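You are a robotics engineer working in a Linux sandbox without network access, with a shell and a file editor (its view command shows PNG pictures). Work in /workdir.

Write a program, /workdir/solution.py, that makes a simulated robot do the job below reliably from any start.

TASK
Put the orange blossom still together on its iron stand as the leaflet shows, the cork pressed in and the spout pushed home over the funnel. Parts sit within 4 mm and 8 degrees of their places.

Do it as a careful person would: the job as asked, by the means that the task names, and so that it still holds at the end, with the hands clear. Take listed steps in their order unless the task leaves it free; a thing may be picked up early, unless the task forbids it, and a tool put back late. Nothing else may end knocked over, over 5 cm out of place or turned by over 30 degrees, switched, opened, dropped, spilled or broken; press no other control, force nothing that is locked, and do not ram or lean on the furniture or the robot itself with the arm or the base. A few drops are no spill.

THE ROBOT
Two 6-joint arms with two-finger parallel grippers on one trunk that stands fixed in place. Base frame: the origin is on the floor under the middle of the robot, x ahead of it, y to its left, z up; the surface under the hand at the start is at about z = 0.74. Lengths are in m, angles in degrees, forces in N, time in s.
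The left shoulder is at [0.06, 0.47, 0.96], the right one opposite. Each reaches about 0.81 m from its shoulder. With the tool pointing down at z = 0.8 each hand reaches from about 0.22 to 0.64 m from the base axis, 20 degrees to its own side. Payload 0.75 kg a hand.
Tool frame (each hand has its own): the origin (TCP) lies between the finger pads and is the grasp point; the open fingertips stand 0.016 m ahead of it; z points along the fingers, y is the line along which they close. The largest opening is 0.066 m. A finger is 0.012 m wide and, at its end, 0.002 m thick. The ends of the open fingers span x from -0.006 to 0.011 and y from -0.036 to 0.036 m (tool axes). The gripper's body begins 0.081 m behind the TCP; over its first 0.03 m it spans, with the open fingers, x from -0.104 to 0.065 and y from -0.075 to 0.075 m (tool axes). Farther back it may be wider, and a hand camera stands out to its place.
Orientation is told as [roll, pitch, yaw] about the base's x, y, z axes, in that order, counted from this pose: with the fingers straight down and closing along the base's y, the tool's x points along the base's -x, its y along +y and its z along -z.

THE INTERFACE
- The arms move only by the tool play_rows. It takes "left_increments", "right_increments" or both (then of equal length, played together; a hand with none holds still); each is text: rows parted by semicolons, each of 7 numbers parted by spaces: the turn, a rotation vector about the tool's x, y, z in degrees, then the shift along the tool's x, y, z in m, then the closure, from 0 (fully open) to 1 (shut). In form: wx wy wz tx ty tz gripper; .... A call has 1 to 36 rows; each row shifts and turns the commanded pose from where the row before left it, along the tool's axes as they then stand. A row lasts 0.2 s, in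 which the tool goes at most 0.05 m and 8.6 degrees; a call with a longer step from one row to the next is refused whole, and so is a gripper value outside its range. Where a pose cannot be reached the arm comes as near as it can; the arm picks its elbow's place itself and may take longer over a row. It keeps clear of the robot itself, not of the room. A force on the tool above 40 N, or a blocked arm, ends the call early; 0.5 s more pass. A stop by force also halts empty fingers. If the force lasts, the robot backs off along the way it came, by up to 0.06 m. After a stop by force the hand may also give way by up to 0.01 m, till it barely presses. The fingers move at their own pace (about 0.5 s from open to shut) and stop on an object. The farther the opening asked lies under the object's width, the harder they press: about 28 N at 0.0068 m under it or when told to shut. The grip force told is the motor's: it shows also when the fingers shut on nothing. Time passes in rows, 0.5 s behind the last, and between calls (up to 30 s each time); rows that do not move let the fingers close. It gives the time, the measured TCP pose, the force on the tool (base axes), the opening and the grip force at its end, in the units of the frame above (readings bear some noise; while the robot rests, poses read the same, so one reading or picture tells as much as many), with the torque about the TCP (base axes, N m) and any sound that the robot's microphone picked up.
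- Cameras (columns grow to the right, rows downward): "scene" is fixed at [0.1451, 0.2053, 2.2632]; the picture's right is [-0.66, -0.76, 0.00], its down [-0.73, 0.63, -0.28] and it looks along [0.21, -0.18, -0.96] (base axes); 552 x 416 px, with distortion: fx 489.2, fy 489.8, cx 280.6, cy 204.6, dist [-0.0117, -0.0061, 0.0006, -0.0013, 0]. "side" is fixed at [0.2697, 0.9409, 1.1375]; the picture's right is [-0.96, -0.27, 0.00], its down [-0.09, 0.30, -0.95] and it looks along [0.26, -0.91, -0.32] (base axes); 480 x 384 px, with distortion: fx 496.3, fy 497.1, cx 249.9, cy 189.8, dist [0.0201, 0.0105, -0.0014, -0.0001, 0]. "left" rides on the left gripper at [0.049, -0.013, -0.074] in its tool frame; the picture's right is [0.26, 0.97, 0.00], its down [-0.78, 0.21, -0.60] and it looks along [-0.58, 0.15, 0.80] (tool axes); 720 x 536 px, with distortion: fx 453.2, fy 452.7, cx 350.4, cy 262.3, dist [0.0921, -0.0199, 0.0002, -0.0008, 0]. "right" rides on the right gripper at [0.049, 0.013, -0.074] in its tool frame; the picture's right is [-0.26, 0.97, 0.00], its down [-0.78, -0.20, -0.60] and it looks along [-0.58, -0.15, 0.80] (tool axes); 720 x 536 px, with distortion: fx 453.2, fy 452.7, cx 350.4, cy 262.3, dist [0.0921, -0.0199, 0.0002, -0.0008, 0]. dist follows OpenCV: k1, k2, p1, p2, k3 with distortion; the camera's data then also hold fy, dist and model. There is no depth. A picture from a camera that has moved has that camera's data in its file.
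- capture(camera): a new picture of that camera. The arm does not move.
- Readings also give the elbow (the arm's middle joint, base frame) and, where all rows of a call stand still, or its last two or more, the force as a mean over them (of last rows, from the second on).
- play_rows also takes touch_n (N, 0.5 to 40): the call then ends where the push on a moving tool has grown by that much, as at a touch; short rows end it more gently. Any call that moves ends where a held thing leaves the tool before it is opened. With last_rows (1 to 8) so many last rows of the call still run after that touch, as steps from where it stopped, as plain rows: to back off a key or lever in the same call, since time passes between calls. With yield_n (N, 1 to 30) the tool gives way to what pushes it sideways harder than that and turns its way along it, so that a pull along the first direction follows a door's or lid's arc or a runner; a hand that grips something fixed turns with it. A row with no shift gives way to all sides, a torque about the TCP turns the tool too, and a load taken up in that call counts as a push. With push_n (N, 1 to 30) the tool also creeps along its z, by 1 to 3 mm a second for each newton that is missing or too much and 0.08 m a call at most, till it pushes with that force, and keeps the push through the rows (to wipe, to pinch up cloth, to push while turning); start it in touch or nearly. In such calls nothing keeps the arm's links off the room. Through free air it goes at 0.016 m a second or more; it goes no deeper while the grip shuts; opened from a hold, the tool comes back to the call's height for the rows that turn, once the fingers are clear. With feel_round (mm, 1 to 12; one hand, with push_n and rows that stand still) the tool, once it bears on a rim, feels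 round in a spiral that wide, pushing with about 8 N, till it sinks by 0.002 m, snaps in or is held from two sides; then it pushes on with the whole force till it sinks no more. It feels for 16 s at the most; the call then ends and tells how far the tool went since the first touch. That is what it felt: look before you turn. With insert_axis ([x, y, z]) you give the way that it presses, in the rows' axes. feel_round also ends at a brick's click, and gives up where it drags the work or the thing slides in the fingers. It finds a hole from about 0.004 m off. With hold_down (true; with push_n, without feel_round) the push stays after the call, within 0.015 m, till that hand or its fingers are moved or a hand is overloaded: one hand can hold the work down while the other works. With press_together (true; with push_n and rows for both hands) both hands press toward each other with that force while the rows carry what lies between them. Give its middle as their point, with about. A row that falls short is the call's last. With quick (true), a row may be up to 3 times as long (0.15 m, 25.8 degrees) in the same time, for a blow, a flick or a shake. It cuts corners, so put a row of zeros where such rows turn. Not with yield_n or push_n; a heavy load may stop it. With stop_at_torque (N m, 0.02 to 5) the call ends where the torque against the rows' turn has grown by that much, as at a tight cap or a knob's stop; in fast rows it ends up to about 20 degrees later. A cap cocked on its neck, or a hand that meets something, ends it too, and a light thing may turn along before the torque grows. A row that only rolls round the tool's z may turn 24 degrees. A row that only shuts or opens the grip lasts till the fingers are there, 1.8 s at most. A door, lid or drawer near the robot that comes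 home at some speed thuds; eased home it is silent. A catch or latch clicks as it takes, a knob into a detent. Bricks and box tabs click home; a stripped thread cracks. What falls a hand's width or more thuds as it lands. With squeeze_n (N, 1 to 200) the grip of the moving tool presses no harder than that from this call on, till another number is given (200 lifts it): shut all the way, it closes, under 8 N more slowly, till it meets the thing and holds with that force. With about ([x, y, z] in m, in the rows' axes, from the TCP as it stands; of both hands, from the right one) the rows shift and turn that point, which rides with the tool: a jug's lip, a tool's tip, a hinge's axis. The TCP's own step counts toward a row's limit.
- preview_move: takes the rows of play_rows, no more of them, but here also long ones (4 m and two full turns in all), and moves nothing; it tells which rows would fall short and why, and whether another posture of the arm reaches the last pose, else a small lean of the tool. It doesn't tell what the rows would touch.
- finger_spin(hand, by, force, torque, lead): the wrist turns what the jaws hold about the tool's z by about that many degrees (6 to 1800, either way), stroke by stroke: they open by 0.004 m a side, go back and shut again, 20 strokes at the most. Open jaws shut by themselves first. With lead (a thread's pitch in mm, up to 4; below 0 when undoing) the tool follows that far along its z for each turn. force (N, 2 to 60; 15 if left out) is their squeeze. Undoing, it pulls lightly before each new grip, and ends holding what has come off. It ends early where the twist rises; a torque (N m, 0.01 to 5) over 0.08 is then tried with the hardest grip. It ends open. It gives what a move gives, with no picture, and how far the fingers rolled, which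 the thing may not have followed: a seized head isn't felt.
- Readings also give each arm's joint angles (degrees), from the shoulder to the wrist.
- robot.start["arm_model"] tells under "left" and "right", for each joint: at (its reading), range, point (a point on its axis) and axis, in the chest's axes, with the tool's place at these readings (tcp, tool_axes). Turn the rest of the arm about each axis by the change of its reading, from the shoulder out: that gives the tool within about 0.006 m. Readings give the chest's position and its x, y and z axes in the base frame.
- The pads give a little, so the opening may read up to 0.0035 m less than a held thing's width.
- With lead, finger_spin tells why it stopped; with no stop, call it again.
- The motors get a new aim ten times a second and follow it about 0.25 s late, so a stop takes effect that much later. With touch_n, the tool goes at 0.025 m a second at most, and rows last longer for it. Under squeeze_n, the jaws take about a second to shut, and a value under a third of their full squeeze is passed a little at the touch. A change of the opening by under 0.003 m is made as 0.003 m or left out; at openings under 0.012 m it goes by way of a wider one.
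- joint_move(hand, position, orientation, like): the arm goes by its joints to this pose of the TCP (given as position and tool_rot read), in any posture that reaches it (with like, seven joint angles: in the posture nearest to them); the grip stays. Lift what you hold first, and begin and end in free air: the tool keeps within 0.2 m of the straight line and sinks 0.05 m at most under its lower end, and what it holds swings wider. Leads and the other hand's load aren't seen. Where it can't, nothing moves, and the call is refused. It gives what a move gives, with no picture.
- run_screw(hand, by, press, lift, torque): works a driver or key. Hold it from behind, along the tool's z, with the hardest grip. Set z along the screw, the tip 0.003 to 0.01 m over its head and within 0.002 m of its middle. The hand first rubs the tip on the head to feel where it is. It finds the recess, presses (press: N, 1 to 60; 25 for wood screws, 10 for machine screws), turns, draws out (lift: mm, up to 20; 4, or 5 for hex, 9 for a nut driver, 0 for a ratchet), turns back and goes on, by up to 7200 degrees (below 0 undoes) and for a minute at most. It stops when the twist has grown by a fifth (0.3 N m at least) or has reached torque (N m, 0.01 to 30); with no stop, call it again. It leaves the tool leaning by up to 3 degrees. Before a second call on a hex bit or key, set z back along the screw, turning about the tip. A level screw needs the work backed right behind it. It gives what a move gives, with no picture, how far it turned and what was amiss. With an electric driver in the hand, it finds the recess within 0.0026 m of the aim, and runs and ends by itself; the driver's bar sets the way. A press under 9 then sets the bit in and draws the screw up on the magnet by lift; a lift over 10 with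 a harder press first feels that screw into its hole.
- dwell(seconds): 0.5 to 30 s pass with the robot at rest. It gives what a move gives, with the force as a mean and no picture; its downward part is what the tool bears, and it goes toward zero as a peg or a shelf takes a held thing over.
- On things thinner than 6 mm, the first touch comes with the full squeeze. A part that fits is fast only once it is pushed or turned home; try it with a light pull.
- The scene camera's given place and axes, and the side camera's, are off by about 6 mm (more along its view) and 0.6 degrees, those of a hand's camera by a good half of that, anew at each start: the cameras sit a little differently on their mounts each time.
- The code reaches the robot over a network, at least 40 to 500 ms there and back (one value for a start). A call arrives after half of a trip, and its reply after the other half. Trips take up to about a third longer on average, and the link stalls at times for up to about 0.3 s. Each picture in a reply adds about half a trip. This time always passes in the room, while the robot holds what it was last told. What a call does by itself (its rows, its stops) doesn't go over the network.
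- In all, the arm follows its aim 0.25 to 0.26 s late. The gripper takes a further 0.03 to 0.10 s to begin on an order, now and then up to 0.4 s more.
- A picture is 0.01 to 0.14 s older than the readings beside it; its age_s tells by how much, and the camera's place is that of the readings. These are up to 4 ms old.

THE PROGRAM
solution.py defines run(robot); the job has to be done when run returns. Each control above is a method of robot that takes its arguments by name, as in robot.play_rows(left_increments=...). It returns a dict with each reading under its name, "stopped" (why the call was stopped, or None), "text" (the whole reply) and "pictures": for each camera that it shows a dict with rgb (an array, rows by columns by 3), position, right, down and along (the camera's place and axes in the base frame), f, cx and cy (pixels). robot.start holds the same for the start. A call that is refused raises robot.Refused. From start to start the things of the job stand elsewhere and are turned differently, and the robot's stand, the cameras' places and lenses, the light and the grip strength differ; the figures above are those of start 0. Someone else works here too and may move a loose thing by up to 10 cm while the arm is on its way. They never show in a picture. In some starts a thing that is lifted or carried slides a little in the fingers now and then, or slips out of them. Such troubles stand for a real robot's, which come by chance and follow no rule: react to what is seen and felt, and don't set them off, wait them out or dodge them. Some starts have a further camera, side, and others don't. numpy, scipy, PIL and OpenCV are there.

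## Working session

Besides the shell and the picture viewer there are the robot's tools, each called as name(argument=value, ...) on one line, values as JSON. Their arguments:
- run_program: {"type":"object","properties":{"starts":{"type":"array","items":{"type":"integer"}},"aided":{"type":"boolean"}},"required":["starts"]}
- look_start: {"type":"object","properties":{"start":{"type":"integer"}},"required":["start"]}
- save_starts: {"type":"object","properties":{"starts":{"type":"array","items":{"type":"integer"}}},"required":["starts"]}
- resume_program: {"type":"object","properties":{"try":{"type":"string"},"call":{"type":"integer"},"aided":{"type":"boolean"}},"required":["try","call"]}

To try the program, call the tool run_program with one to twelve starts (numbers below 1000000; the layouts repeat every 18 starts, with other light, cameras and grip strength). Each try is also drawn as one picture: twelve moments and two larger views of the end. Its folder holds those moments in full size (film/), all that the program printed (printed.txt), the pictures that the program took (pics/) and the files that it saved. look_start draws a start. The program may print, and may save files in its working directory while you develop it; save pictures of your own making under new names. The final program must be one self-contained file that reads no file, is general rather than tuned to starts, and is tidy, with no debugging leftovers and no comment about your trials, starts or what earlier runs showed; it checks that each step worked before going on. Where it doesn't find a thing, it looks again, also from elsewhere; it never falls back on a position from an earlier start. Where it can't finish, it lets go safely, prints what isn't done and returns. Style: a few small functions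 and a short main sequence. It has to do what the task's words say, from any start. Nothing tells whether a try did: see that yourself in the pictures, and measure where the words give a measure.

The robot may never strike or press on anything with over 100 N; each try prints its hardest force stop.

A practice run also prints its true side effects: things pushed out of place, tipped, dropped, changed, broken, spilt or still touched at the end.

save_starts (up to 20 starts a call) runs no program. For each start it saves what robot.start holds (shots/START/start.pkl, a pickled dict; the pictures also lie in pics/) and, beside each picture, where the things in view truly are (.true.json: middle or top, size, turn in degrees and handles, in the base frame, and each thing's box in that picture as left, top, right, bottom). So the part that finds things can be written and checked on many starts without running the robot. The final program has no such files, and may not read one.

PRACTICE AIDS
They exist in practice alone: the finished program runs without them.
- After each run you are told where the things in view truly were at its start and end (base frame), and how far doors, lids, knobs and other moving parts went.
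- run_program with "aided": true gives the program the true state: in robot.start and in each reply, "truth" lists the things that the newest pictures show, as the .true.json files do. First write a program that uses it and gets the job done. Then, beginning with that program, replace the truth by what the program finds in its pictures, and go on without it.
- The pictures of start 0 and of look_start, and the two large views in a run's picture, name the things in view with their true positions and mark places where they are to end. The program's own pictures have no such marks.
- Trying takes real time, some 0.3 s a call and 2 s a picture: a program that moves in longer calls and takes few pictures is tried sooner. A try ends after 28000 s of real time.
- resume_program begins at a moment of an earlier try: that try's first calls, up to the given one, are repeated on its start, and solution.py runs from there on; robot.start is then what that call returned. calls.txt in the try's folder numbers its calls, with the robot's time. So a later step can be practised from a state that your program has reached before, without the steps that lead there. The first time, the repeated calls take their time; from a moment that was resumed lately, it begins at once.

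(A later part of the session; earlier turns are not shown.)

```bash
cd /workdir && ls -la . src dev runs && wc -l src/*.py && cat build.py
```

```text
.:
total 136
drwxr-xr-x 11 agent agent  4096 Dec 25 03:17 .
drwxr-xr-x 22 root  root   4096 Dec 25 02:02 ..
-rw-r--r--  1 agent agent   354 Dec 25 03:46 build.py
drwxr-xr-x  2 agent agent  4096 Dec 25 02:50 d
drwxr-xr-x  2 agent agent  4096 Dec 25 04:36 dev
-rw-r--r--  1 agent agent   647 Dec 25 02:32 dump.py
-rw-r--r--  1 agent agent   803 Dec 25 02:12 mont.py
drwxr-xr-x  3 agent agent  4096 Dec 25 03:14 old
drwxr-xr-x  2 agent agent  4096 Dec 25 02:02 pics
drwxr-xr-x 41 agent agent  4096 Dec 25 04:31 runs
drwxr-xr-x 20 agent agent  4096 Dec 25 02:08 shots
-rw-r--r--  1 agent agent 77320 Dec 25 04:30 solution.py
drwxr-xr-x  2 agent agent  4096 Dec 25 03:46 src
drwxr-xr-x  3 agent agent  4096 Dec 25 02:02 start0
-rw-r--r--  1 agent agent   697 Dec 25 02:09 truth.py
drwxr-xr-x  2 agent agent  4096 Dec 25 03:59 v

dev:
total 196
drwxr-xr-x  2 agent agent 4096 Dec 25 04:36 .
drwxr-xr-x 11 agent agent 4096 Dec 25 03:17 ..
-rw-r--r--  1 agent agent  156 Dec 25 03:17 base.py
-rw-r--r--  1 agent agent 1426 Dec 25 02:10 base0.py
-rw-r--r--  1 agent agent 3415 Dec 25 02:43 calib.py
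-rw-r--r--  1 agent agent 1878 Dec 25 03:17 draw.py
-rw-r--r--  1 agent agent  128 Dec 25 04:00 ed.py
-rw-r--r--  1 agent agent 1348 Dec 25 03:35 fake.py
-rw-r--r--  1 agent agent 5894 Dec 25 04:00 hook.py
-rw-r--r--  1 agent agent 1302 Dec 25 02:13 kin0.py
-rw-r--r--  1 agent agent 5519 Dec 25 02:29 lib0.py
-rw-r--r--  1 agent agent  449 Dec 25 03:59 mo.py
-rw-r--r--  1 agent agent 5578 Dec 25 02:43 models0.py
-rw-r--r--  1 agent agent  415 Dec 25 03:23 replay.py
-rw-r--r--  1 agent agent  462 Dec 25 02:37 t1.py
-rw-r--r--  1 agent agent 2592 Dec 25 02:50 t10.py
-rw-r--r--  1 agent agent 1459 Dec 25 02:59 t11.py
-rw-r--r--  1 agent agent  880 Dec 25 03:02 t12.py
-rw-r--r--  1 agent agent 1117 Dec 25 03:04 t13.py
-rw-r--r--  1 agent agent 1121 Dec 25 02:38 t2.py
-rw-r--r--  1 agent agent  728 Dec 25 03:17 t20.py
-rw-r--r--  1 agent agent 1651 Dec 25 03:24 t21.py
-rw-r--r--  1 agent agent 1817 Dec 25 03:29 t22.py
-rw-r--r--  1 agent agent  391 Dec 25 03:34 t23.py
-rw-r--r--  1 agent agent  598 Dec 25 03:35 t24.py
-rw-r--r--  1 agent agent  771 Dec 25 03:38 t25.py
-rw-r--r--  1 agent agent 1124 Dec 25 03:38 t26.py
-rw-r--r--  1 agent agent  973 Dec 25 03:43 t27.py
-rw-r--r--  1 agent agent  814 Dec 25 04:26 t28.py
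-rw-r--r--  1 agent agent 1591 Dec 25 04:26 t29.py
-rw-r--r--  1 agent agent  805 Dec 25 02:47 t3.py
-rw-r--r--  1 agent agent 1430 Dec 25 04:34 t30.py
-rw-r--r--  1 agent agent  439 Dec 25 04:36 t31.py
-rw-r--r--  1 agent agent  612 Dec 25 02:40 t4.py
-rw-r--r--  1 agent agent 1291 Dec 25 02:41 t5.py
-rw-r--r--  1 agent agent  680 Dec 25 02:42 t6.py
-rw-r--r--  1 agent agent 1716 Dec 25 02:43 t7.py
-rw-r--r--  1 agent agent 2819 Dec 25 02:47 t8.py
-rw-r--r--  1 agent agent  941 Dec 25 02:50 t9.py
-rw-r--r--  1 agent agent 1694 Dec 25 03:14 vis.py
-rw-r--r--  1 agent agent 1914 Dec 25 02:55 x1.py
-rw-r--r--  1 agent agent  538 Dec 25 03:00 x2.py
-rw-r--r--  1 agent agent  572 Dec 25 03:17 x3.py
-rw-r--r--  1 agent agent  543 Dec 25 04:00 x4.py
-rw-r--r--  1 agent agent  610 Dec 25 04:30 x5.py
-rw-r--r--  1 agent agent 1126 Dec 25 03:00 xlib.py

runs:
total 172
drwxr-xr-x 41 agent agent  4096 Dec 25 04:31 .
drwxr-xr-x 11 agent agent  4096 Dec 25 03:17 ..
drwxr-xr-x  3 agent agent  4096 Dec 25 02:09 002_start1
drwxr-xr-x  4 agent agent  4096 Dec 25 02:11 003_start8
drwxr-xr-x  4 agent agent  4096 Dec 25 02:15 004_start8
drwxr-xr-x  4 agent agent  4096 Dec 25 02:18 005_start8
drwxr-xr-x  4 agent agent  4096 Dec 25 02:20 006_start8
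drwxr-xr-x  4 agent agent  4096 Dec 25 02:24 007_start26
drwxr-xr-x  4 agent agent  4096 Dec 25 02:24 007_start8
drwxr-xr-x  4 agent agent  4096 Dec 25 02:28 008_start10
drwxr-xr-x  4 agent agent  4096 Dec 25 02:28 008_start14
drwxr-xr-x  4 agent agent  4096 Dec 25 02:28 008_start5
drwxr-xr-x  4 agent agent  4096 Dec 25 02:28 008_start9
drwxr-xr-x  4 agent agent  4096 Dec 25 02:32 009_start13
drwxr-xr-x  4 agent agent  4096 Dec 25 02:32 009_start6
drwxr-xr-x  4 agent agent  4096 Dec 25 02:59 010_start1
drwxr-xr-x  4 agent agent  4096 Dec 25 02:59 010_start4
drwxr-xr-x  4 agent agent  4096 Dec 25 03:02 011_start1
drwxr-xr-x  4 agent agent  4096 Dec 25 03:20 012_start18
drwxr-xr-x  4 agent agent  4096 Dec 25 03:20 012_start19
drwxr-xr-x  4 agent agent  4096 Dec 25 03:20 012_start20
drwxr-xr-x  4 agent agent  4096 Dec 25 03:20 012_start21
drwxr-xr-x  4 agent agent  4096 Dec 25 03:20 012_start22
drwxr-xr-x  4 agent agent  4096 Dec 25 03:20 012_start23
drwxr-xr-x  4 agent agent  4096 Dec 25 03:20 012_start24
drwxr-xr-x  4 agent agent  4096 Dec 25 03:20 012_start25
drwxr-xr-x  4 agent agent  4096 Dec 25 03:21 012_start26
drwxr-xr-x  4 agent agent  4096 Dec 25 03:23 013_start27
drwxr-xr-x  4 agent agent  4096 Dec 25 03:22 013_start28
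drwxr-xr-x  4 agent agent  4096 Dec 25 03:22 013_start29
drwxr-xr-x  4 agent agent  4096 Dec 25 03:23 013_start30
drwxr-xr-x  4 agent agent  4096 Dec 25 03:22 013_start31
drwxr-xr-x  4 agent agent  4096 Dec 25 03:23 013_start32
drwxr-xr-x  4 agent agent  4096 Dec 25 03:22 013_start33
drwxr-xr-x  4 agent agent  4096 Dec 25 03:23 013_start34
drwxr-xr-x  4 agent agent  4096 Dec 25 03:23 013_start35
drwxr-xr-x  4 agent agent  4096 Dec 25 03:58 014_start17
drwxr-xr-x  4 agent agent  4096 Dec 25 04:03 015_start13
drwxr-xr-x  4 agent agent 12288 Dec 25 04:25 015_start17
drwxr-xr-x  4 agent agent  4096 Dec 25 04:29 016_start17
drwxr-xr-x  4 agent agent  4096 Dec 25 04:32 017_start17

src:
total 100
drwxr-xr-x  2 agent agent 4096 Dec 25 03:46 .
drwxr-xr-x 11 agent agent 4096 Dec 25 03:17 ..
-rw-r--r--  1 agent agent 3164 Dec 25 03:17 a_head.py
-rw-r--r--  1 agent agent 8229 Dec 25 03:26 b_shape.py
-rw-r--r--  1 agent agent 3492 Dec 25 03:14 c0_kin.py
-rw-r--r--  1 agent agent 5821 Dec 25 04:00 c1_parts.py
-rw-r--r--  1 agent agent 4217 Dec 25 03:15 d_things.py
-rw-r--r--  1 agent agent 9526 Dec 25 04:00 e_view.py
-rw-r--r--  1 agent agent 5812 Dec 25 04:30 f_arm.py
-rw-r--r--  1 agent agent 9712 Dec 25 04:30 g_bench.py
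-rw-r--r--  1 agent agent 7643 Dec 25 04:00 h_find.py
-rw-r--r--  1 agent agent 5608 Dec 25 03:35 i_plan.py
-rw-r--r--  1 agent agent 5708 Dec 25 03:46 j_hands.py
  111 src/a_head.py
  153 src/b_shape.py
   69 src/c0_kin.py
   94 src/c1_parts.py
  128 src/d_things.py
  191 src/e_view.py
  119 src/f_arm.py
  179 src/g_bench.py
  131 src/h_find.py
  100 src/i_plan.py
  150 src/j_hands.py
 1425 total
import sys,glob,base64,zlib
src=''.join(open(f).read() for f in sorted(glob.glob('/workdir/src/*.py')))
for extra in sys.argv[1:]:
    if extra.endswith('.pkl'): src+='\nSNAP=%r\n'%base64.b64encode(zlib.compress(open(extra,'rb').read())).decode()
    else: src+='\n\n'+open('/workdir/dev/'+extra+'.py').read()
open('/workdir/solution.py','w').write(src)
```

```bash
cd /workdir && cat src/a_head.py src/b_shape.py src/c0_kin.py
```

```text
"""Puts the orange blossom still together on its iron stand, in the leaflet's order."""
import itertools
from collections import namedtuple

import cv2
import numpy as np
from scipy.spatial import ConvexHull, cKDTree
from scipy.spatial.distance import cdist
from scipy.spatial.transform import Rotation

TABLE = 0.74
UP = np.array([0.0, 0.0, 1.0])


class Trouble(Exception):
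    """A step did not go as it should."""


# ---------------------------------------------------------------- poses (4 x 4 matrices; m, degrees)

def unit(v):
    v = np.asarray(v, float)
    return v / (np.linalg.norm(v, axis=-1, keepdims=True) + 1e-12)


def norm(v):
    return float(np.linalg.norm(v))


def wrap(degrees):
    return (degrees + 180) % 360 - 180


def pose(p=(0, 0, 0), R=np.eye(3)):
    """A pose, or an array of them."""
    T = np.zeros(np.broadcast_shapes(np.shape(p)[:-1], R.shape[:-2]) + (4, 4))
    T[..., :3, :3], T[..., :3, 3], T[..., 3, 3] = R, p, 1
    return T


def turn(axis, degrees):
    """The pose that turns about the x, y or z axis (0, 1, 2)."""
    c, s = np.cos(np.radians(degrees)), np.sin(np.radians(degrees))
    i, j = (axis + 1) % 3, (axis + 2) % 3
    T = pose(np.zeros(np.shape(degrees) + (3,)))
    T[..., i, i], T[..., i, j], T[..., j, i], T[..., j, j] = c, -s, s, c
    return T


def inv(T):
    return np.linalg.inv(T)


def apply(T, points):
    points = np.asarray(points, float)
    return points @ np.swapaxes(T[..., :3, :3], -1, -2) + (T[..., None, :3, 3] if T.ndim > 2 else T[:3, 3])


def shifted(T, by):
    return pose(T[..., :3, 3] + by, T[..., :3, :3])


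def nudged(T, step):
    """T shifted by step[:3] and turned about its own origin by the rotation vector step[3:]."""
    return pose(T[:3, 3] + step[:3], cv2.Rodrigues(np.asarray(step[3:], float))[0] @ T[:3, :3])


def change(A, B):
    """The step that nudges pose A into pose B."""
    return np.r_[B[:3, 3] - A[:3, 3], Rotation.from_matrix(B[:3, :3] @ A[:3, :3].T).as_rotvec()]


def heading(v):
    return float(np.degrees(np.arctan2(v[1], v[0])))


def level(degrees):
    return turn(2, degrees)[:3, 0]


def angle(a, b):
    return float(np.degrees(np.arccos(np.clip(unit(a) @ unit(b), -1, 1))))


def between(A, B, shares):
    """Poses on the straight way from A to B."""
    steps = np.outer(shares, change(A, B))
    return pose(A[:3, 3] + steps[:, :3], Rotation.from_rotvec(steps[:, 3:]).as_matrix() @ A[:3, :3])


def pointing(azimuth, tilt, spin=0):
    """A tool that leans from straight down towards the azimuth, its camera on the lower side unless spun."""
    return turn(2, azimuth) @ turn(1, 180 - np.asarray(tilt, float)) @ turn(2, spin)


def grid(*values):
    """All combinations of the values, as one array for each."""
    return [g.ravel() for g in np.meshgrid(*values, indexing="ij")]


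def mm(x, y, z):
    return pose(np.stack(np.broadcast_arrays(x, y, z), -1) / 1000)


def frame(z, x=(1, 0, 0), p=(0, 0, 0)):
    """A pose with the given z axis, its x axis as near to x as can be."""
    z = unit(z)
    y = np.cross(z, x)
    y = unit(y if norm(y) > 1e-6 else np.cross(z, (0, 1, 0)))
    return pose(p, np.c_[np.cross(y, z), y, z])


# ---------------------------------------------------------------- shapes

BACKGROUND, COPPER, BRASS, CORK, WOOD, IRON, TIN, GLASS, HAND, UNKNOWN = range(10)
# How each material differs from the table in redness, warmth and darkness: just across its outline, and all over.
LOOKS = np.array([[0, 0, 0], [.28, .46, 0], [.14, .44, 0], [.15, .31, 0], [.21, .28, .15],
                  [.04, .08, .6], [.05, .1, 0], [-.03, -.05, .03], [.03, .06, .65], [0, 0, 0]])
FILLS = np.array([[0, 0, .03], [.34, .66, .45], [.2, .57, .3], [.16, .35, .1], [.23, .34, .4],
                  [.12, .29, .8], [.06, .12, .08], [-.08, -.09, .2]])
Lathe = namedtuple("Lathe", "profile stuff at")
Prism = namedtuple("Prism", "bottom top stuff")


def lathe(profile, stuff, at=(0, 0, 0), axis=(0, 0, 1)):
    """A turned piece; its profile (radius, height in mm) runs outward, up and back in."""
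    return Lathe(np.array(profile, float) / 1000, stuff, frame(axis, p=np.array(at) / 1000))


def band(radius, height, thick):
    ring = [(radius - 1, height - thick / 2), (radius + .3, height - thick / 2), (radius + .3, height + thick / 2),
            (radius - 1, height + thick / 2)]
    return lathe(ring, BRASS)


def pipe(points, radius, stuff):
    """A bent tube through the points (mm)."""
    points = np.array(points, float)
    return [lathe([(radius, -.3), (radius, norm(b - a) + .3)], stuff, a, b - a) for a, b in zip(points, points[1:])]


def prism(outline, low, high, stuff):
    """A convex slab over an anticlockwise outline (mm)."""
    bottom, top = (np.c_[outline, np.full(len(outline), z)] / 1000 for z in (low, high))
    return Prism(bottom, top, stuff)


def rounded(corners, radius):
    """The outline that runs round anticlockwise corners at a distance."""
    corners = np.array(corners, float)
    outward = [heading(b - a) - 90 for a, b in zip(np.roll(corners, 1, 0), corners)]
    return np.array([c + radius * level(t)[:2] for c, a, b in zip(corners, outward, np.roll(outward, -1))
                     for t in np.linspace(a, a + (b - a) % 360, 5)])


def thinned(points, apart):
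    return points[np.unique(np.round(points / apart), axis=0, return_index=True)[1]]


def skin(piece):
    """Points all over a turned piece."""
    line = np.vstack([np.linspace(a, b, 2 + int(norm(b - a) / 0.005)) for a, b in zip(piece.profile, piece.profile[1:])])
    phi, i = grid(np.linspace(0, 2 * np.pi, 120), range(len(line)))
    return apply(piece.at, np.c_[line[i, 0] * np.cos(phi), line[i, 0] * np.sin(phi), line[i, 1]])


class Shape:
    """Turned pieces and convex slabs, which can be hit by rays and tell where their edges show."""

    def __init__(self, *pieces):
        self.lathes = [p for p in pieces if isinstance(p, Lathe)]
        self.prisms = [p for p in pieces if isinstance(p, Prism)]
        self.planes = []
        seams = [s for p in self.lathes for s in self._circles(p)] + [s for p in self.prisms for s in self._ridges(p)]
        self.seams = np.vstack(seams)
        self.skin = thinned(np.vstack([self.seams[:, :3], *map(skin, self.lathes)]), 0.003)
        self.middle = (self.seams[:, :3].min(0) + self.seams[:, :3].max(0)) / 2
        self.radius = np.linalg.norm(self.seams[:, :3] - self.middle, axis=1).max() + 0.001

    @staticmethod
    def _seam(points, tangents, before, after, convex):
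        """Rows of: point, tangent, the normals on both sides, convex or not, number along the seam."""
        n = len(points)
        return np.c_[points, *(np.broadcast_to(v, (n, 3)) for v in (tangents, before, after)),
                     np.full(n, convex), np.arange(n)]

    def _circles(self, piece):
        steps = unit(np.diff(piece.profile, axis=0))
        for i, (r, z) in enumerate(piece.profile):
            a, b = steps[max(i - 1, 0)], steps[min(i, len(steps) - 1)]
            if r > 1e-4:
                phi = np.linspace(0, 2 * np.pi, int(2000 * np.pi * r), endpoint=False)
                out = np.c_[np.cos(phi), np.sin(phi), 0 * phi] @ piece.at[:3, :3].T
                axis = piece.at[:3, 2]
                yield self._seam(piece.at[:3, 3] + r * out + z * axis, np.cross(axis, out), a[1] * out - a[0] * axis,
                                 b[1] * out - b[0] * axis, a[0] * b[1] >= a[1] * b[0])

    def _ridges(self, piece):
        bottom, top = piece.bottom, piece.top
        following = np.roll(np.arange(len(top)), -1)
        sides = unit(np.cross(bottom[following] - bottom, top - bottom))
        up = unit(np.cross(top[1] - top[0], top[2] - top[1]))
        normals = np.vstack([sides, up, -up])
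        self.planes.append((normals, (normals * np.vstack([bottom, top[0], bottom[0]])).sum(1)))
        for i, j in enumerate(following):
            for a, b, m, n in ((bottom[i], bottom[j], sides[i], -up), (top[i], top[j], sides[i], up),
                               (bottom[j], top[j], sides[i], sides[j])):
                count = max(1, int(1000 * norm(b - a)))
                yield self._seam(a + np.outer((np.arange(count) + .5) / count, b - a), unit(b - a), m, n, True)

    def edges(self, eye, stride):
        """Outlines and creases as seen from eye, stride mm apart: points, tangents and outward directions."""
        s = self.seams[(self.seams[:, 13] + stride // 2) % stride == 0]
        front = [((eye - s[:, :3]) * s[:, k:k + 3]).sum(1) > 0 for k in (6, 9)]
        crease = (s[:, 6:9] * s[:, 9:12]).sum(1) < 0.6
        s = s[(front[0] != front[1]) & (s[:, 12] > 0) | front[0] & front[1] & crease]
        found = [np.c_[s[:, :6], unit(s[:, 6:9] + s[:, 9:12])]]
        for piece in self.lathes:
            x, y, z = apply(inv(piece.at), eye)
            for a, b in zip(piece.profile, piece.profile[1:]):
                dr, dz = unit(b - a)
                cosine = (dz * a[0] + dr * (z - a[1])) / (dz * np.hypot(x, y) + 1e-12)
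                count = round(1000 * norm(b - a) / stride)
                if dz > 0.02 and abs(cosine) < 1 and count:
                    line = a + np.outer((np.arange(count) + .5) / count, b - a)
                    for phi in np.arctan2(y, x) + np.arccos(cosine) * np.array([1, -1]):
                        plane = np.array([piece.at[:3, :2] @ [np.cos(phi), np.sin(phi)], piece.at[:3, 2]])
                        ways = np.r_[[dr, dz] @ plane, [dz, -dr] @ plane]
                        found.append(np.c_[piece.at[:3, 3] + line @ plane, np.tile(ways, (count, 1))])
        return np.vstack(found)

    def cast(self, eye, rays):
        """How far each unit ray from eye runs till it hits, and the material there."""
        far, stuff = np.full(len(rays), np.inf), np.zeros(len(rays), int)
        offset = self.middle - eye
        near = np.flatnonzero(offset @ offset - np.maximum(rays @ offset, 0) ** 2 < self.radius ** 2)
        if len(near):
            hits = [(self._hit_lathe(p, eye, rays[near]), p.stuff) for p in self.lathes]
            hits += [(self._hit_prism(*planes, eye, rays[near]), p.stuff) for p, planes in zip(self.prisms, self.planes)]
            depths = np.array([h[0] for h in hits])
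            far[near] = depths.min(0)
            stuff[near] = np.array([h[1] for h in hits])[depths.argmin(0)]
        return far, stuff

    @staticmethod
    def _hit_lathe(piece, eye, rays):
        o, d = apply(inv(piece.at), eye), (rays @ piece.at[:3, :3]).T[:, :, None]
        (r0, z0), (r1, z1) = piece.profile[:-1].T, piece.profile[1:].T
        z1 = np.where(abs(z1 - z0) < 1e-6, z0 + 1e-6, z1)
        slope = (r1 - r0) / (z1 - z0)
        r, dr = r0 + slope * (o[2] - z0), slope * d[2]
        a, b, c = d[0] ** 2 + d[1] ** 2 - dr ** 2, o[0] * d[0] + o[1] * d[1] - r * dr, o[0] ** 2 + o[1] ** 2 - r ** 2
        with np.errstate(all="ignore"):
            t = (-b + np.sqrt(b * b - a * c) * np.array([-1, 1])[:, None, None]) / a
            share = (o[2] + t * d[2] - z0) / (z1 - z0)
            return np.where((t > 0.005) & (share >= 0) & (share <= 1), t, np.inf).min((0, 2))

    @staticmethod
    def _hit_prism(normals, offsets, eye, rays):
        rate = rays @ normals.T + 1e-12
        t = (offsets - normals @ eye) / rate
        enter, leave = np.where(rate < 0, t, 0).max(1), np.where(rate > 0, t, np.inf).min(1)
        return np.where(enter < leave, enter, np.inf)



# ---------------------------------------------------------------- the arms' geometry

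# Joint by joint: the axis it turns about and the link that follows it.
LINKS = ((2, (0, 0, 0)), (1, (0.06, 0, 0.3)), (1, (0, 0, 0.3)), (2, (0, 0, 0)), (1, (0, 0, 0)), (2, (0, 0, 0.1998)))
UPPER_ARM, FOREARM, WRIST_TO_TCP = (norm(LINKS[i][1]) for i in (1, 2, 5))
BEND = np.degrees(np.arctan2(0.06, 0.3))
# The joint angles that are used: within the ranges, and away from a straight elbow or wrist.
LOWEST, HIGHEST = np.array([-110, -70, 24, -165, 12, -168]), np.array([110, 67, 150, 165, 122, 168])


def shoulder(side):
    return np.array([0.06, 0.47 * side, 0.96])


def links(side, joints):
    """The poses of the six joints and of the tool. Side is 1 for the left arm and -1 for the right."""
    joints = np.asarray(joints, float)
    T, poses = pose(shoulder(side)), []
    for i, (axis, link) in enumerate(LINKS):
        T = T @ turn(axis, joints[..., i] * (-side if axis == 2 else 1))
        poses.append(T)
        T = T @ pose(link)
    return np.stack([*poses, T], -3)


def joint_slopes(side, joints):
    """How the tool is nudged by a radian of each joint."""
    poses = links(side, joints)
    axes = np.array([T[:3, axis] * (-side if axis == 2 else 1) for T, (axis, _) in zip(poses, LINKS)])
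    return np.c_[np.cross(axes, poses[6, :3, 3] - poses[:6, :3, 3]), axes].T


def joints_for(side, tool):
    """The joint angles for tool poses; out of reach, the elbow comes out straight."""
    x, y, z = np.moveaxis(tool[..., :3, 3] - WRIST_TO_TCP * tool[..., :3, 2] - shoulder(side), -1, 0)
    d = np.sqrt(x * x + y * y + z * z)
    swing = np.degrees(np.arctan2(y, x))
    inner = np.arccos(np.clip((UPPER_ARM ** 2 + d * d - FOREARM ** 2) / (2 * UPPER_ARM * d), -1, 1))
    lift = np.degrees(np.arctan2(np.hypot(x, y), z) - inner) - BEND
    elbow = np.degrees(np.arccos(np.clip((d * d - UPPER_ARM ** 2 - FOREARM ** 2) / (2 * UPPER_ARM * FOREARM), -1, 1))) + BEND
    M = turn(1, -lift - elbow) @ turn(2, -swing) @ tool
    wrist = np.degrees([np.arctan2(M[..., 1, 2], M[..., 0, 2]), np.arccos(np.clip(M[..., 2, 2], -1, 1)),
                        np.arctan2(M[..., 2, 1], -M[..., 2, 0])])
    return np.stack([-side * swing, lift, elbow, -side * wrist[0], wrist[1], -side * wrist[2]], -1)


def finger(side):
    def end(x0, x1, y0, y1, z):
        return np.array([(x0, side * y0, z), (x1, side * y0, z), (x1, side * y1, z), (x0, side * y1, z)])[::side] / 1000
    return Prism(end(-30.3, 25, 8, 37.8, -65), end(-1.2, 8.9, 0, 1.5, 16.1), HAND)


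def hand_balls(side, gap):
    """Balls that fill the hand, the fingers' first: rows of x, y, z in the tool's frame, radius and room wanted."""
    balls = [(*(f.top[i] + share * (f.bottom[i] - f.top[i]) + (0, way * gap / 2, 0)), 0.004 * share, 0.003 + 0.012 * share)
             for way in (1, -1) for f in [finger(way)] for i in range(4) for share in (0, .06, .14, .25, .4, .55, .7, .85, 1)]
    body = [(0, y, -96, 23) for y in range(-58, 59, 29)] + [(56, -13 * side, -83, 14), (36, -13 * side, -100, 12)]
    body += [(-82, 0, -97, 28), (-45, 0, -115, 16), (0, 0, -130, 30), (0, 0, -165, 36), (0, 0, -200, 42)]
    return np.vstack([balls, np.c_[body, np.full(len(body), 20)] / 1000])


FINGER_BALLS = 72
FOREARM_BALLS = np.array([(0, 0, z, 0.036, 0.03) for z in np.arange(0, 0.27, 0.045)])


def camera_mount(side):
    return frame((-0.5774, 0.1528 * side, 0.802), (0.2563 * side, 0.9666, 0), (0.0487, -0.013 * side, -0.0737))
```

```bash
cd /workdir && cat src/c1_parts.py src/d_things.py
```

```text
# ---------------------------------------------------------------- the things on the table (mm)

# Grips are tool poses in a part's frame, on a place of the given width. Rests are the ways in which it
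# can lie on the table, the usual one first. Its seat is its pose on its support, reached from the entry.
Kind = namedtuple("Kind", "shape rests grips width support seat entry", defaults=[None] * 5)
PAD = mm(3, 0, 8)
SEATS = (-60, 90)
CUP = (-86.2, 0, 80)


def grips(radius, heights, tilts, back=0):
    """Grips all round a part's axis that close along its radius."""
    around, height, tilt, way, spin = grid(range(0, 360, 10), heights, tilts, (90, -90) if radius else (90,), (0, 180))
    ahead = np.sign(radius * way) * (tilt / 26) ** 3   # a leaning finger overlaps a wall behind its tip
    return turn(2, around) @ mm(radius, ahead, height) @ pointing(way, tilt, spin) @ mm(0, 0, -back) @ inv(PAD)


def sleeve_grips():
    side, roll, tilt, spin = grid((90, -90), (-30, -15, 0, 15, 30), range(-30, 61, 10), (0, 180))
    return mm(24, 0, 0) @ turn(0, side + roll) @ pointing(180, tilt, spin) @ mm(0, 0, -4) @ inv(PAD)


def knob(low, high, top, stuff):
    return lathe([(7, low), (7, high)], stuff), lathe([(0, high), (10.7, high), (10.7, top - 1.5), (9.2, top), (0, top)], BRASS)


def seat_ring(x, outer, inner):
    profile = [(outer + .5, 4.4), (outer, 4.4), (outer, 16.8), (inner, 16.8), (inner - 2.2, 11.8), (inner - 2.2, 4.4), (inner - 2.7, 4.4)]
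    return lathe(profile, IRON, (x, 0, 0))


def block(half, height):
    square = half * np.array([(-1, -1), (1, -1), (1, 1), (-1, 1)])
    return Shape(prism(square, 0, height, WOOD), lathe([(8, height), (8, height + .1), (7.9, height + .1), (7.9, height)], WOOD))


UPRIGHT = pose()
STEEP = (20, 30, 40, 50, 60)
KINDS = {
    "stand": Kind(
        Shape(prism(rounded([(-100.5, -33.9), (100.5, -17.5), (100.5, 17.5), (-100.5, 33.9)], 29.5), 0, 4.4, IRON),
              seat_ring(SEATS[0], 56.1, 53.1), seat_ring(SEATS[1], 33.5, 31)),
        [UPRIGHT], np.vstack([mm(x, 0, 0) @ grips(r, [16.5], STEEP) for x, r in zip(SEATS, (54, 32))]), 5),
    "boiler": Kind(
        Shape(lathe([(0, 0), (47.9, 0), (47.9, 14), (58.4, 25), (68.4, 39.5), (70.5, 54.8), (65.3, 71.5), (56.3, 83.6),
                     (56.1, 100), (52.9, 100), (52.9, 90)], COPPER)),
        [UPRIGHT], grips(54.5, [95], STEEP), 3.2, "stand", mm(SEATS[0], 0, 4.4), mm(0, 0, 12.4)),
    "pan": Kind(
        Shape(lathe([(48.3, 0), (50, 0), (50, 12), (59, 12), (64.7, 22), (64.7, 64.4), (72.7, 65), (72.7, 73), (72, 73), (70.2, 69),
                     (61, 69), (61, 16), (48.2, 16), (48.2, 0), (48.3, 0)], COPPER), band(64.7, 45.9, 2.5)),
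        [UPRIGHT], grips(66.8, [66], STEEP), 11.7, "boiler", mm(0, 0, 88), mm(0, 0, 12)),
    "sieve": Kind(
        Shape(lathe([(0, 0), (55.4, 0), (55.4, 3.4), (0, 3.4)], TIN), *knob(3.4, 16.7, 31, BRASS)),
        [UPRIGHT], grips(0, [26], (0, 10, 20, 25, 30, 35)), 21.4, "pan", mm(0, 0, 16), mm(0, 0, 57)),
    "ring": Kind(
        Shape(lathe([(61, 0), (68, 0), (68, 10), (60.2, 10), (60.2, 0), (61, 0)], CORK)),
        [UPRIGHT], grips(64.1, [14.5], STEEP), 7.8, "pan", mm(0, 0, 69), mm(0, 0, 4)),
    "cooler": Kind(
        Shape(lathe([(0, 0), (57.1, 0), (58.3, 5.6), (58.3, 16.9), (68.9, 16.9), (68.9, 21.5), (66.1, 24.1), (66.1, 105),
                     (62.9, 105), (62.9, 30)], COPPER), band(66.1, 50.1, 2),
              lathe([(8.8, 64), (8.8, 70), (4.7, 70), (4.7, 104), (3.7, 106), (0, 106)], BRASS, (0, 0, 31.9), (1, 0, 0)),
              *pipe([(-65, 0, 47), (-80.2, 0, 47), (-84.4, 0, 48.8), (-86.2, 0, 53), (-86.2, 0, 61)], 5.9, BRASS),
              lathe([(5.9, -20), (10.4, -15), (10.4, 0), (7.3, 0), (7.3, -15), (0, -15)], BRASS, CUP)),
        [UPRIGHT], grips(64.5, [96], STEEP), 3.2, "pan", mm(0, 0, 62.1), mm(0, 0, 17)),
    "cork": Kind(
        Shape(lathe([(0, 0), (5.8, 0), (7, 3.5), (7, 11.4), (11, 11.4), (11, 27), (0, 27)], CORK)),
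        [mm(0, 0, 27) @ turn(0, 180), mm(0, 0, 11) @ turn(1, 90) @ mm(0, 0, -16)],
        grips(0, [15, 19, 23], range(30, 151, 15), 3), 22, "cooler", mm(*CUP) @ mm(0, 0, -11.4), mm(0, 0, 11.4)),
    "lid": Kind(
        Shape(lathe([(0, 0), (58.8, 0), (58.8, 7.1), (68, 7.1), (68, 8.8), (46, 17.4), (20, 22), (0, 24)], COPPER),
              *knob(23, 35.6, 50, COPPER)),
        [UPRIGHT], grips(0, [45], (10, *STEEP)), 21.2, "cooler", mm(0, 0, 98), mm(0, 0, 7)),
    "bottle": Kind(
        Shape(lathe([(0, 0), (26.8, 0), (26.8, 59.8), (21.8, 73.7), (11.4, 83.6), (11.4, 104), (7.8, 104), (7.8, 83.6)], GLASS)),
        [UPRIGHT, mm(0, 0, 26.8) @ turn(1, 90) @ mm(0, 0, -50)], grips(0, [96], range(10, 81, 10)), 22.8,
        "stand", mm(SEATS[1], 0, 4.4), mm(0, 0, 12.4)),
    "funnel": Kind(
        Shape(lathe([(0, 0), (5.6, 0), (7, 4.1), (7, 12.7), (25.5, 35.7), (25.5, 46), (24.2, 46), (24.2, 37), (4.8, 19.7),
                     (4.8, 1)], TIN)),
        [UPRIGHT, mm(0, 0, 18.8) @ turn(1, 62) @ mm(0, 0, -28)], grips(0, [41], range(10, 81, 10)), 51,
        "bottle", mm(0, 0, 90.3), mm(0, 0, 13.7)),
    "spout": Kind(
        Shape(lathe([(0, 30), (6.5, 30), (6.5, 0), (8.5, 0), (8.5, 36.6), (5, 43)], BRASS, axis=(1, 0, 0)),
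              *pipe([(43, 0, 0), (65.4, 0, 0), (70.8, 0, -1.1), (75.5, 0, -4.2), (78.6, 0, -8.8), (79.7, 0, -14.3)], 5, COPPER),
              lathe([(5, 14.3), (5, 27), (0, 27)], COPPER, (79.7, 0, 0), (0, 0, -1))),
        [mm(0, 0, 8.2) @ turn(0, side) @ mm(-43, 0, 5) for side in (90, -90)], sleeve_grips(), 17,
        "cooler", mm(70, 0, 31.9), mm(36, 0, 0)),
    "cork block": Kind(block(22, 18), [UPRIGHT]),
    "funnel block": Kind(block(25, 22), [UPRIGHT]),
}
ORDER = ("boiler", "pan", "sieve", "ring", "cooler", "cork", "lid", "bottle", "funnel", "spout")
OBLONG = ("stand", "spout", "cork block", "funnel block")


# ---------------------------------------------------------------- poses that are known only so well

def spread(shift, degrees):
    """Standard deviations of a pose: mm along and degrees about three axes."""
    return np.r_[np.broadcast_to(shift, 3) / 1000, np.radians(np.broadcast_to(degrees, 3))]


class Doubt:
    """The joint covariance of all things' poses, six states for each: a Kalman filter's memory."""

    def __init__(self):
        self.P, self.things = np.zeros((0, 0)), []

    def add(self, thing):
        self.things.append(thing)
        self.P = np.pad(self.P, (0, 6))
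        return slice(len(self.P) - 6, len(self.P))

    def correct(self, step):
        for thing in self.things:
            if step[thing.slot].any():
                thing.correct(step[thing.slot])

    def save(self):
        return self.P.copy(), [(thing.parent, thing.local) for thing in self.things]

    def restore(self, saved):
        self.P = saved[0].copy()
        for thing, (parent, local) in zip(self.things, saved[1]):
            thing.parent, thing.local = parent, local


class Thing:
    """A pose that rides on its parent's, or lies in the room, perhaps with a shape."""

    def __init__(self, doubt, parent=None, local=UPRIGHT, unsure=0, shape=None):
        self.doubt, self.shape, self.slot = doubt, shape, doubt.add(self)
        self.put(parent, local, unsure)

    def put(self, parent, local, unsure):
        self.parent, self.local = parent, local
        self.loosen(unsure, kept=0)

    def loosen(self, unsure, kept=1):
        P = self.doubt.P
        P[self.slot] *= kept
        P[:, self.slot] *= kept
        P[self.slot, self.slot] += np.diag(np.broadcast_to(unsure, 6) ** 2)

    def correct(self, step):
        self.local = nudged(self.local, step)

    @property
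    def at(self):
        return self.parent.at @ self.local if self.parent else self.local

    def own_slopes(self):
        return np.kron(np.eye(2), self.parent.at[:3, :3]) if self.parent else np.eye(6)

    def slopes(self):
        """How each state of the filter nudges this pose."""
        J = np.zeros((6, len(self.doubt.P)))
        if self.parent:
            J = self.parent.slopes()
            J[:3] += np.cross(J[3:].T, self.at[:3, 3] - self.parent.at[:3, 3]).T
        J[:, self.slot] = self.own_slopes()
        return J

    def cast(self, eye, rays):
        at = self.at
        return self.shape.cast(apply(inv(at), eye), rays @ at[:3, :3])


class Joints(Thing):
    """An arm's joints; what is unsure is how far their true angles lie off the readings."""

    def __init__(self, doubt, side):
        self.side, self.read, self.known = side, np.zeros(6), (None, None)
        super().__init__(doubt, Thing(doubt, unsure=spread(3.5, 0.1)), np.zeros(6), np.radians([1, 1, 1, 2.2, 2.2, 2.2]))

    def correct(self, step):
        self.local = self.local + np.degrees(step)

    @property
    def angles(self):
        return self.read + self.local

    def geometry(self):
        angles = self.angles
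        if not np.array_equal(angles, self.known[0]):
            self.known = angles, (links(self.side, angles)[6], joint_slopes(self.side, angles))
        return self.known[1]

    @property
    def at(self):
        return self.parent.at @ self.geometry()[0]

    def own_slopes(self):
        return self.geometry()[1]


class Part(Thing):
    """A thing on the table. It is lost while its place is not known."""

    def __init__(self, doubt, name):
        self.name, self.kind, self.lost = name, KINDS[name], True
        super().__init__(doubt, shape=self.kind.shape, local=pose((0, 0, -1)))

    def skin(self):
        return apply(self.at, self.shape.skin)

    def middle(self):
        return apply(self.at, self.shape.middle)


class Balls:
    """Rows of x, y, z and radius that can hide things from a camera."""

    def __init__(self, balls):
        self.balls = balls

    def cast(self, eye, rays):
        offset = self.balls[:, :3] - eye
        along = rays @ offset.T
        hit = (along > 0) & ((offset * offset).sum(1) - along * along < self.balls[:, 3] ** 2)
        return np.where(hit, along - self.balls[:, 3], np.inf).min(1), np.full(len(rays), UNKNOWN)
```

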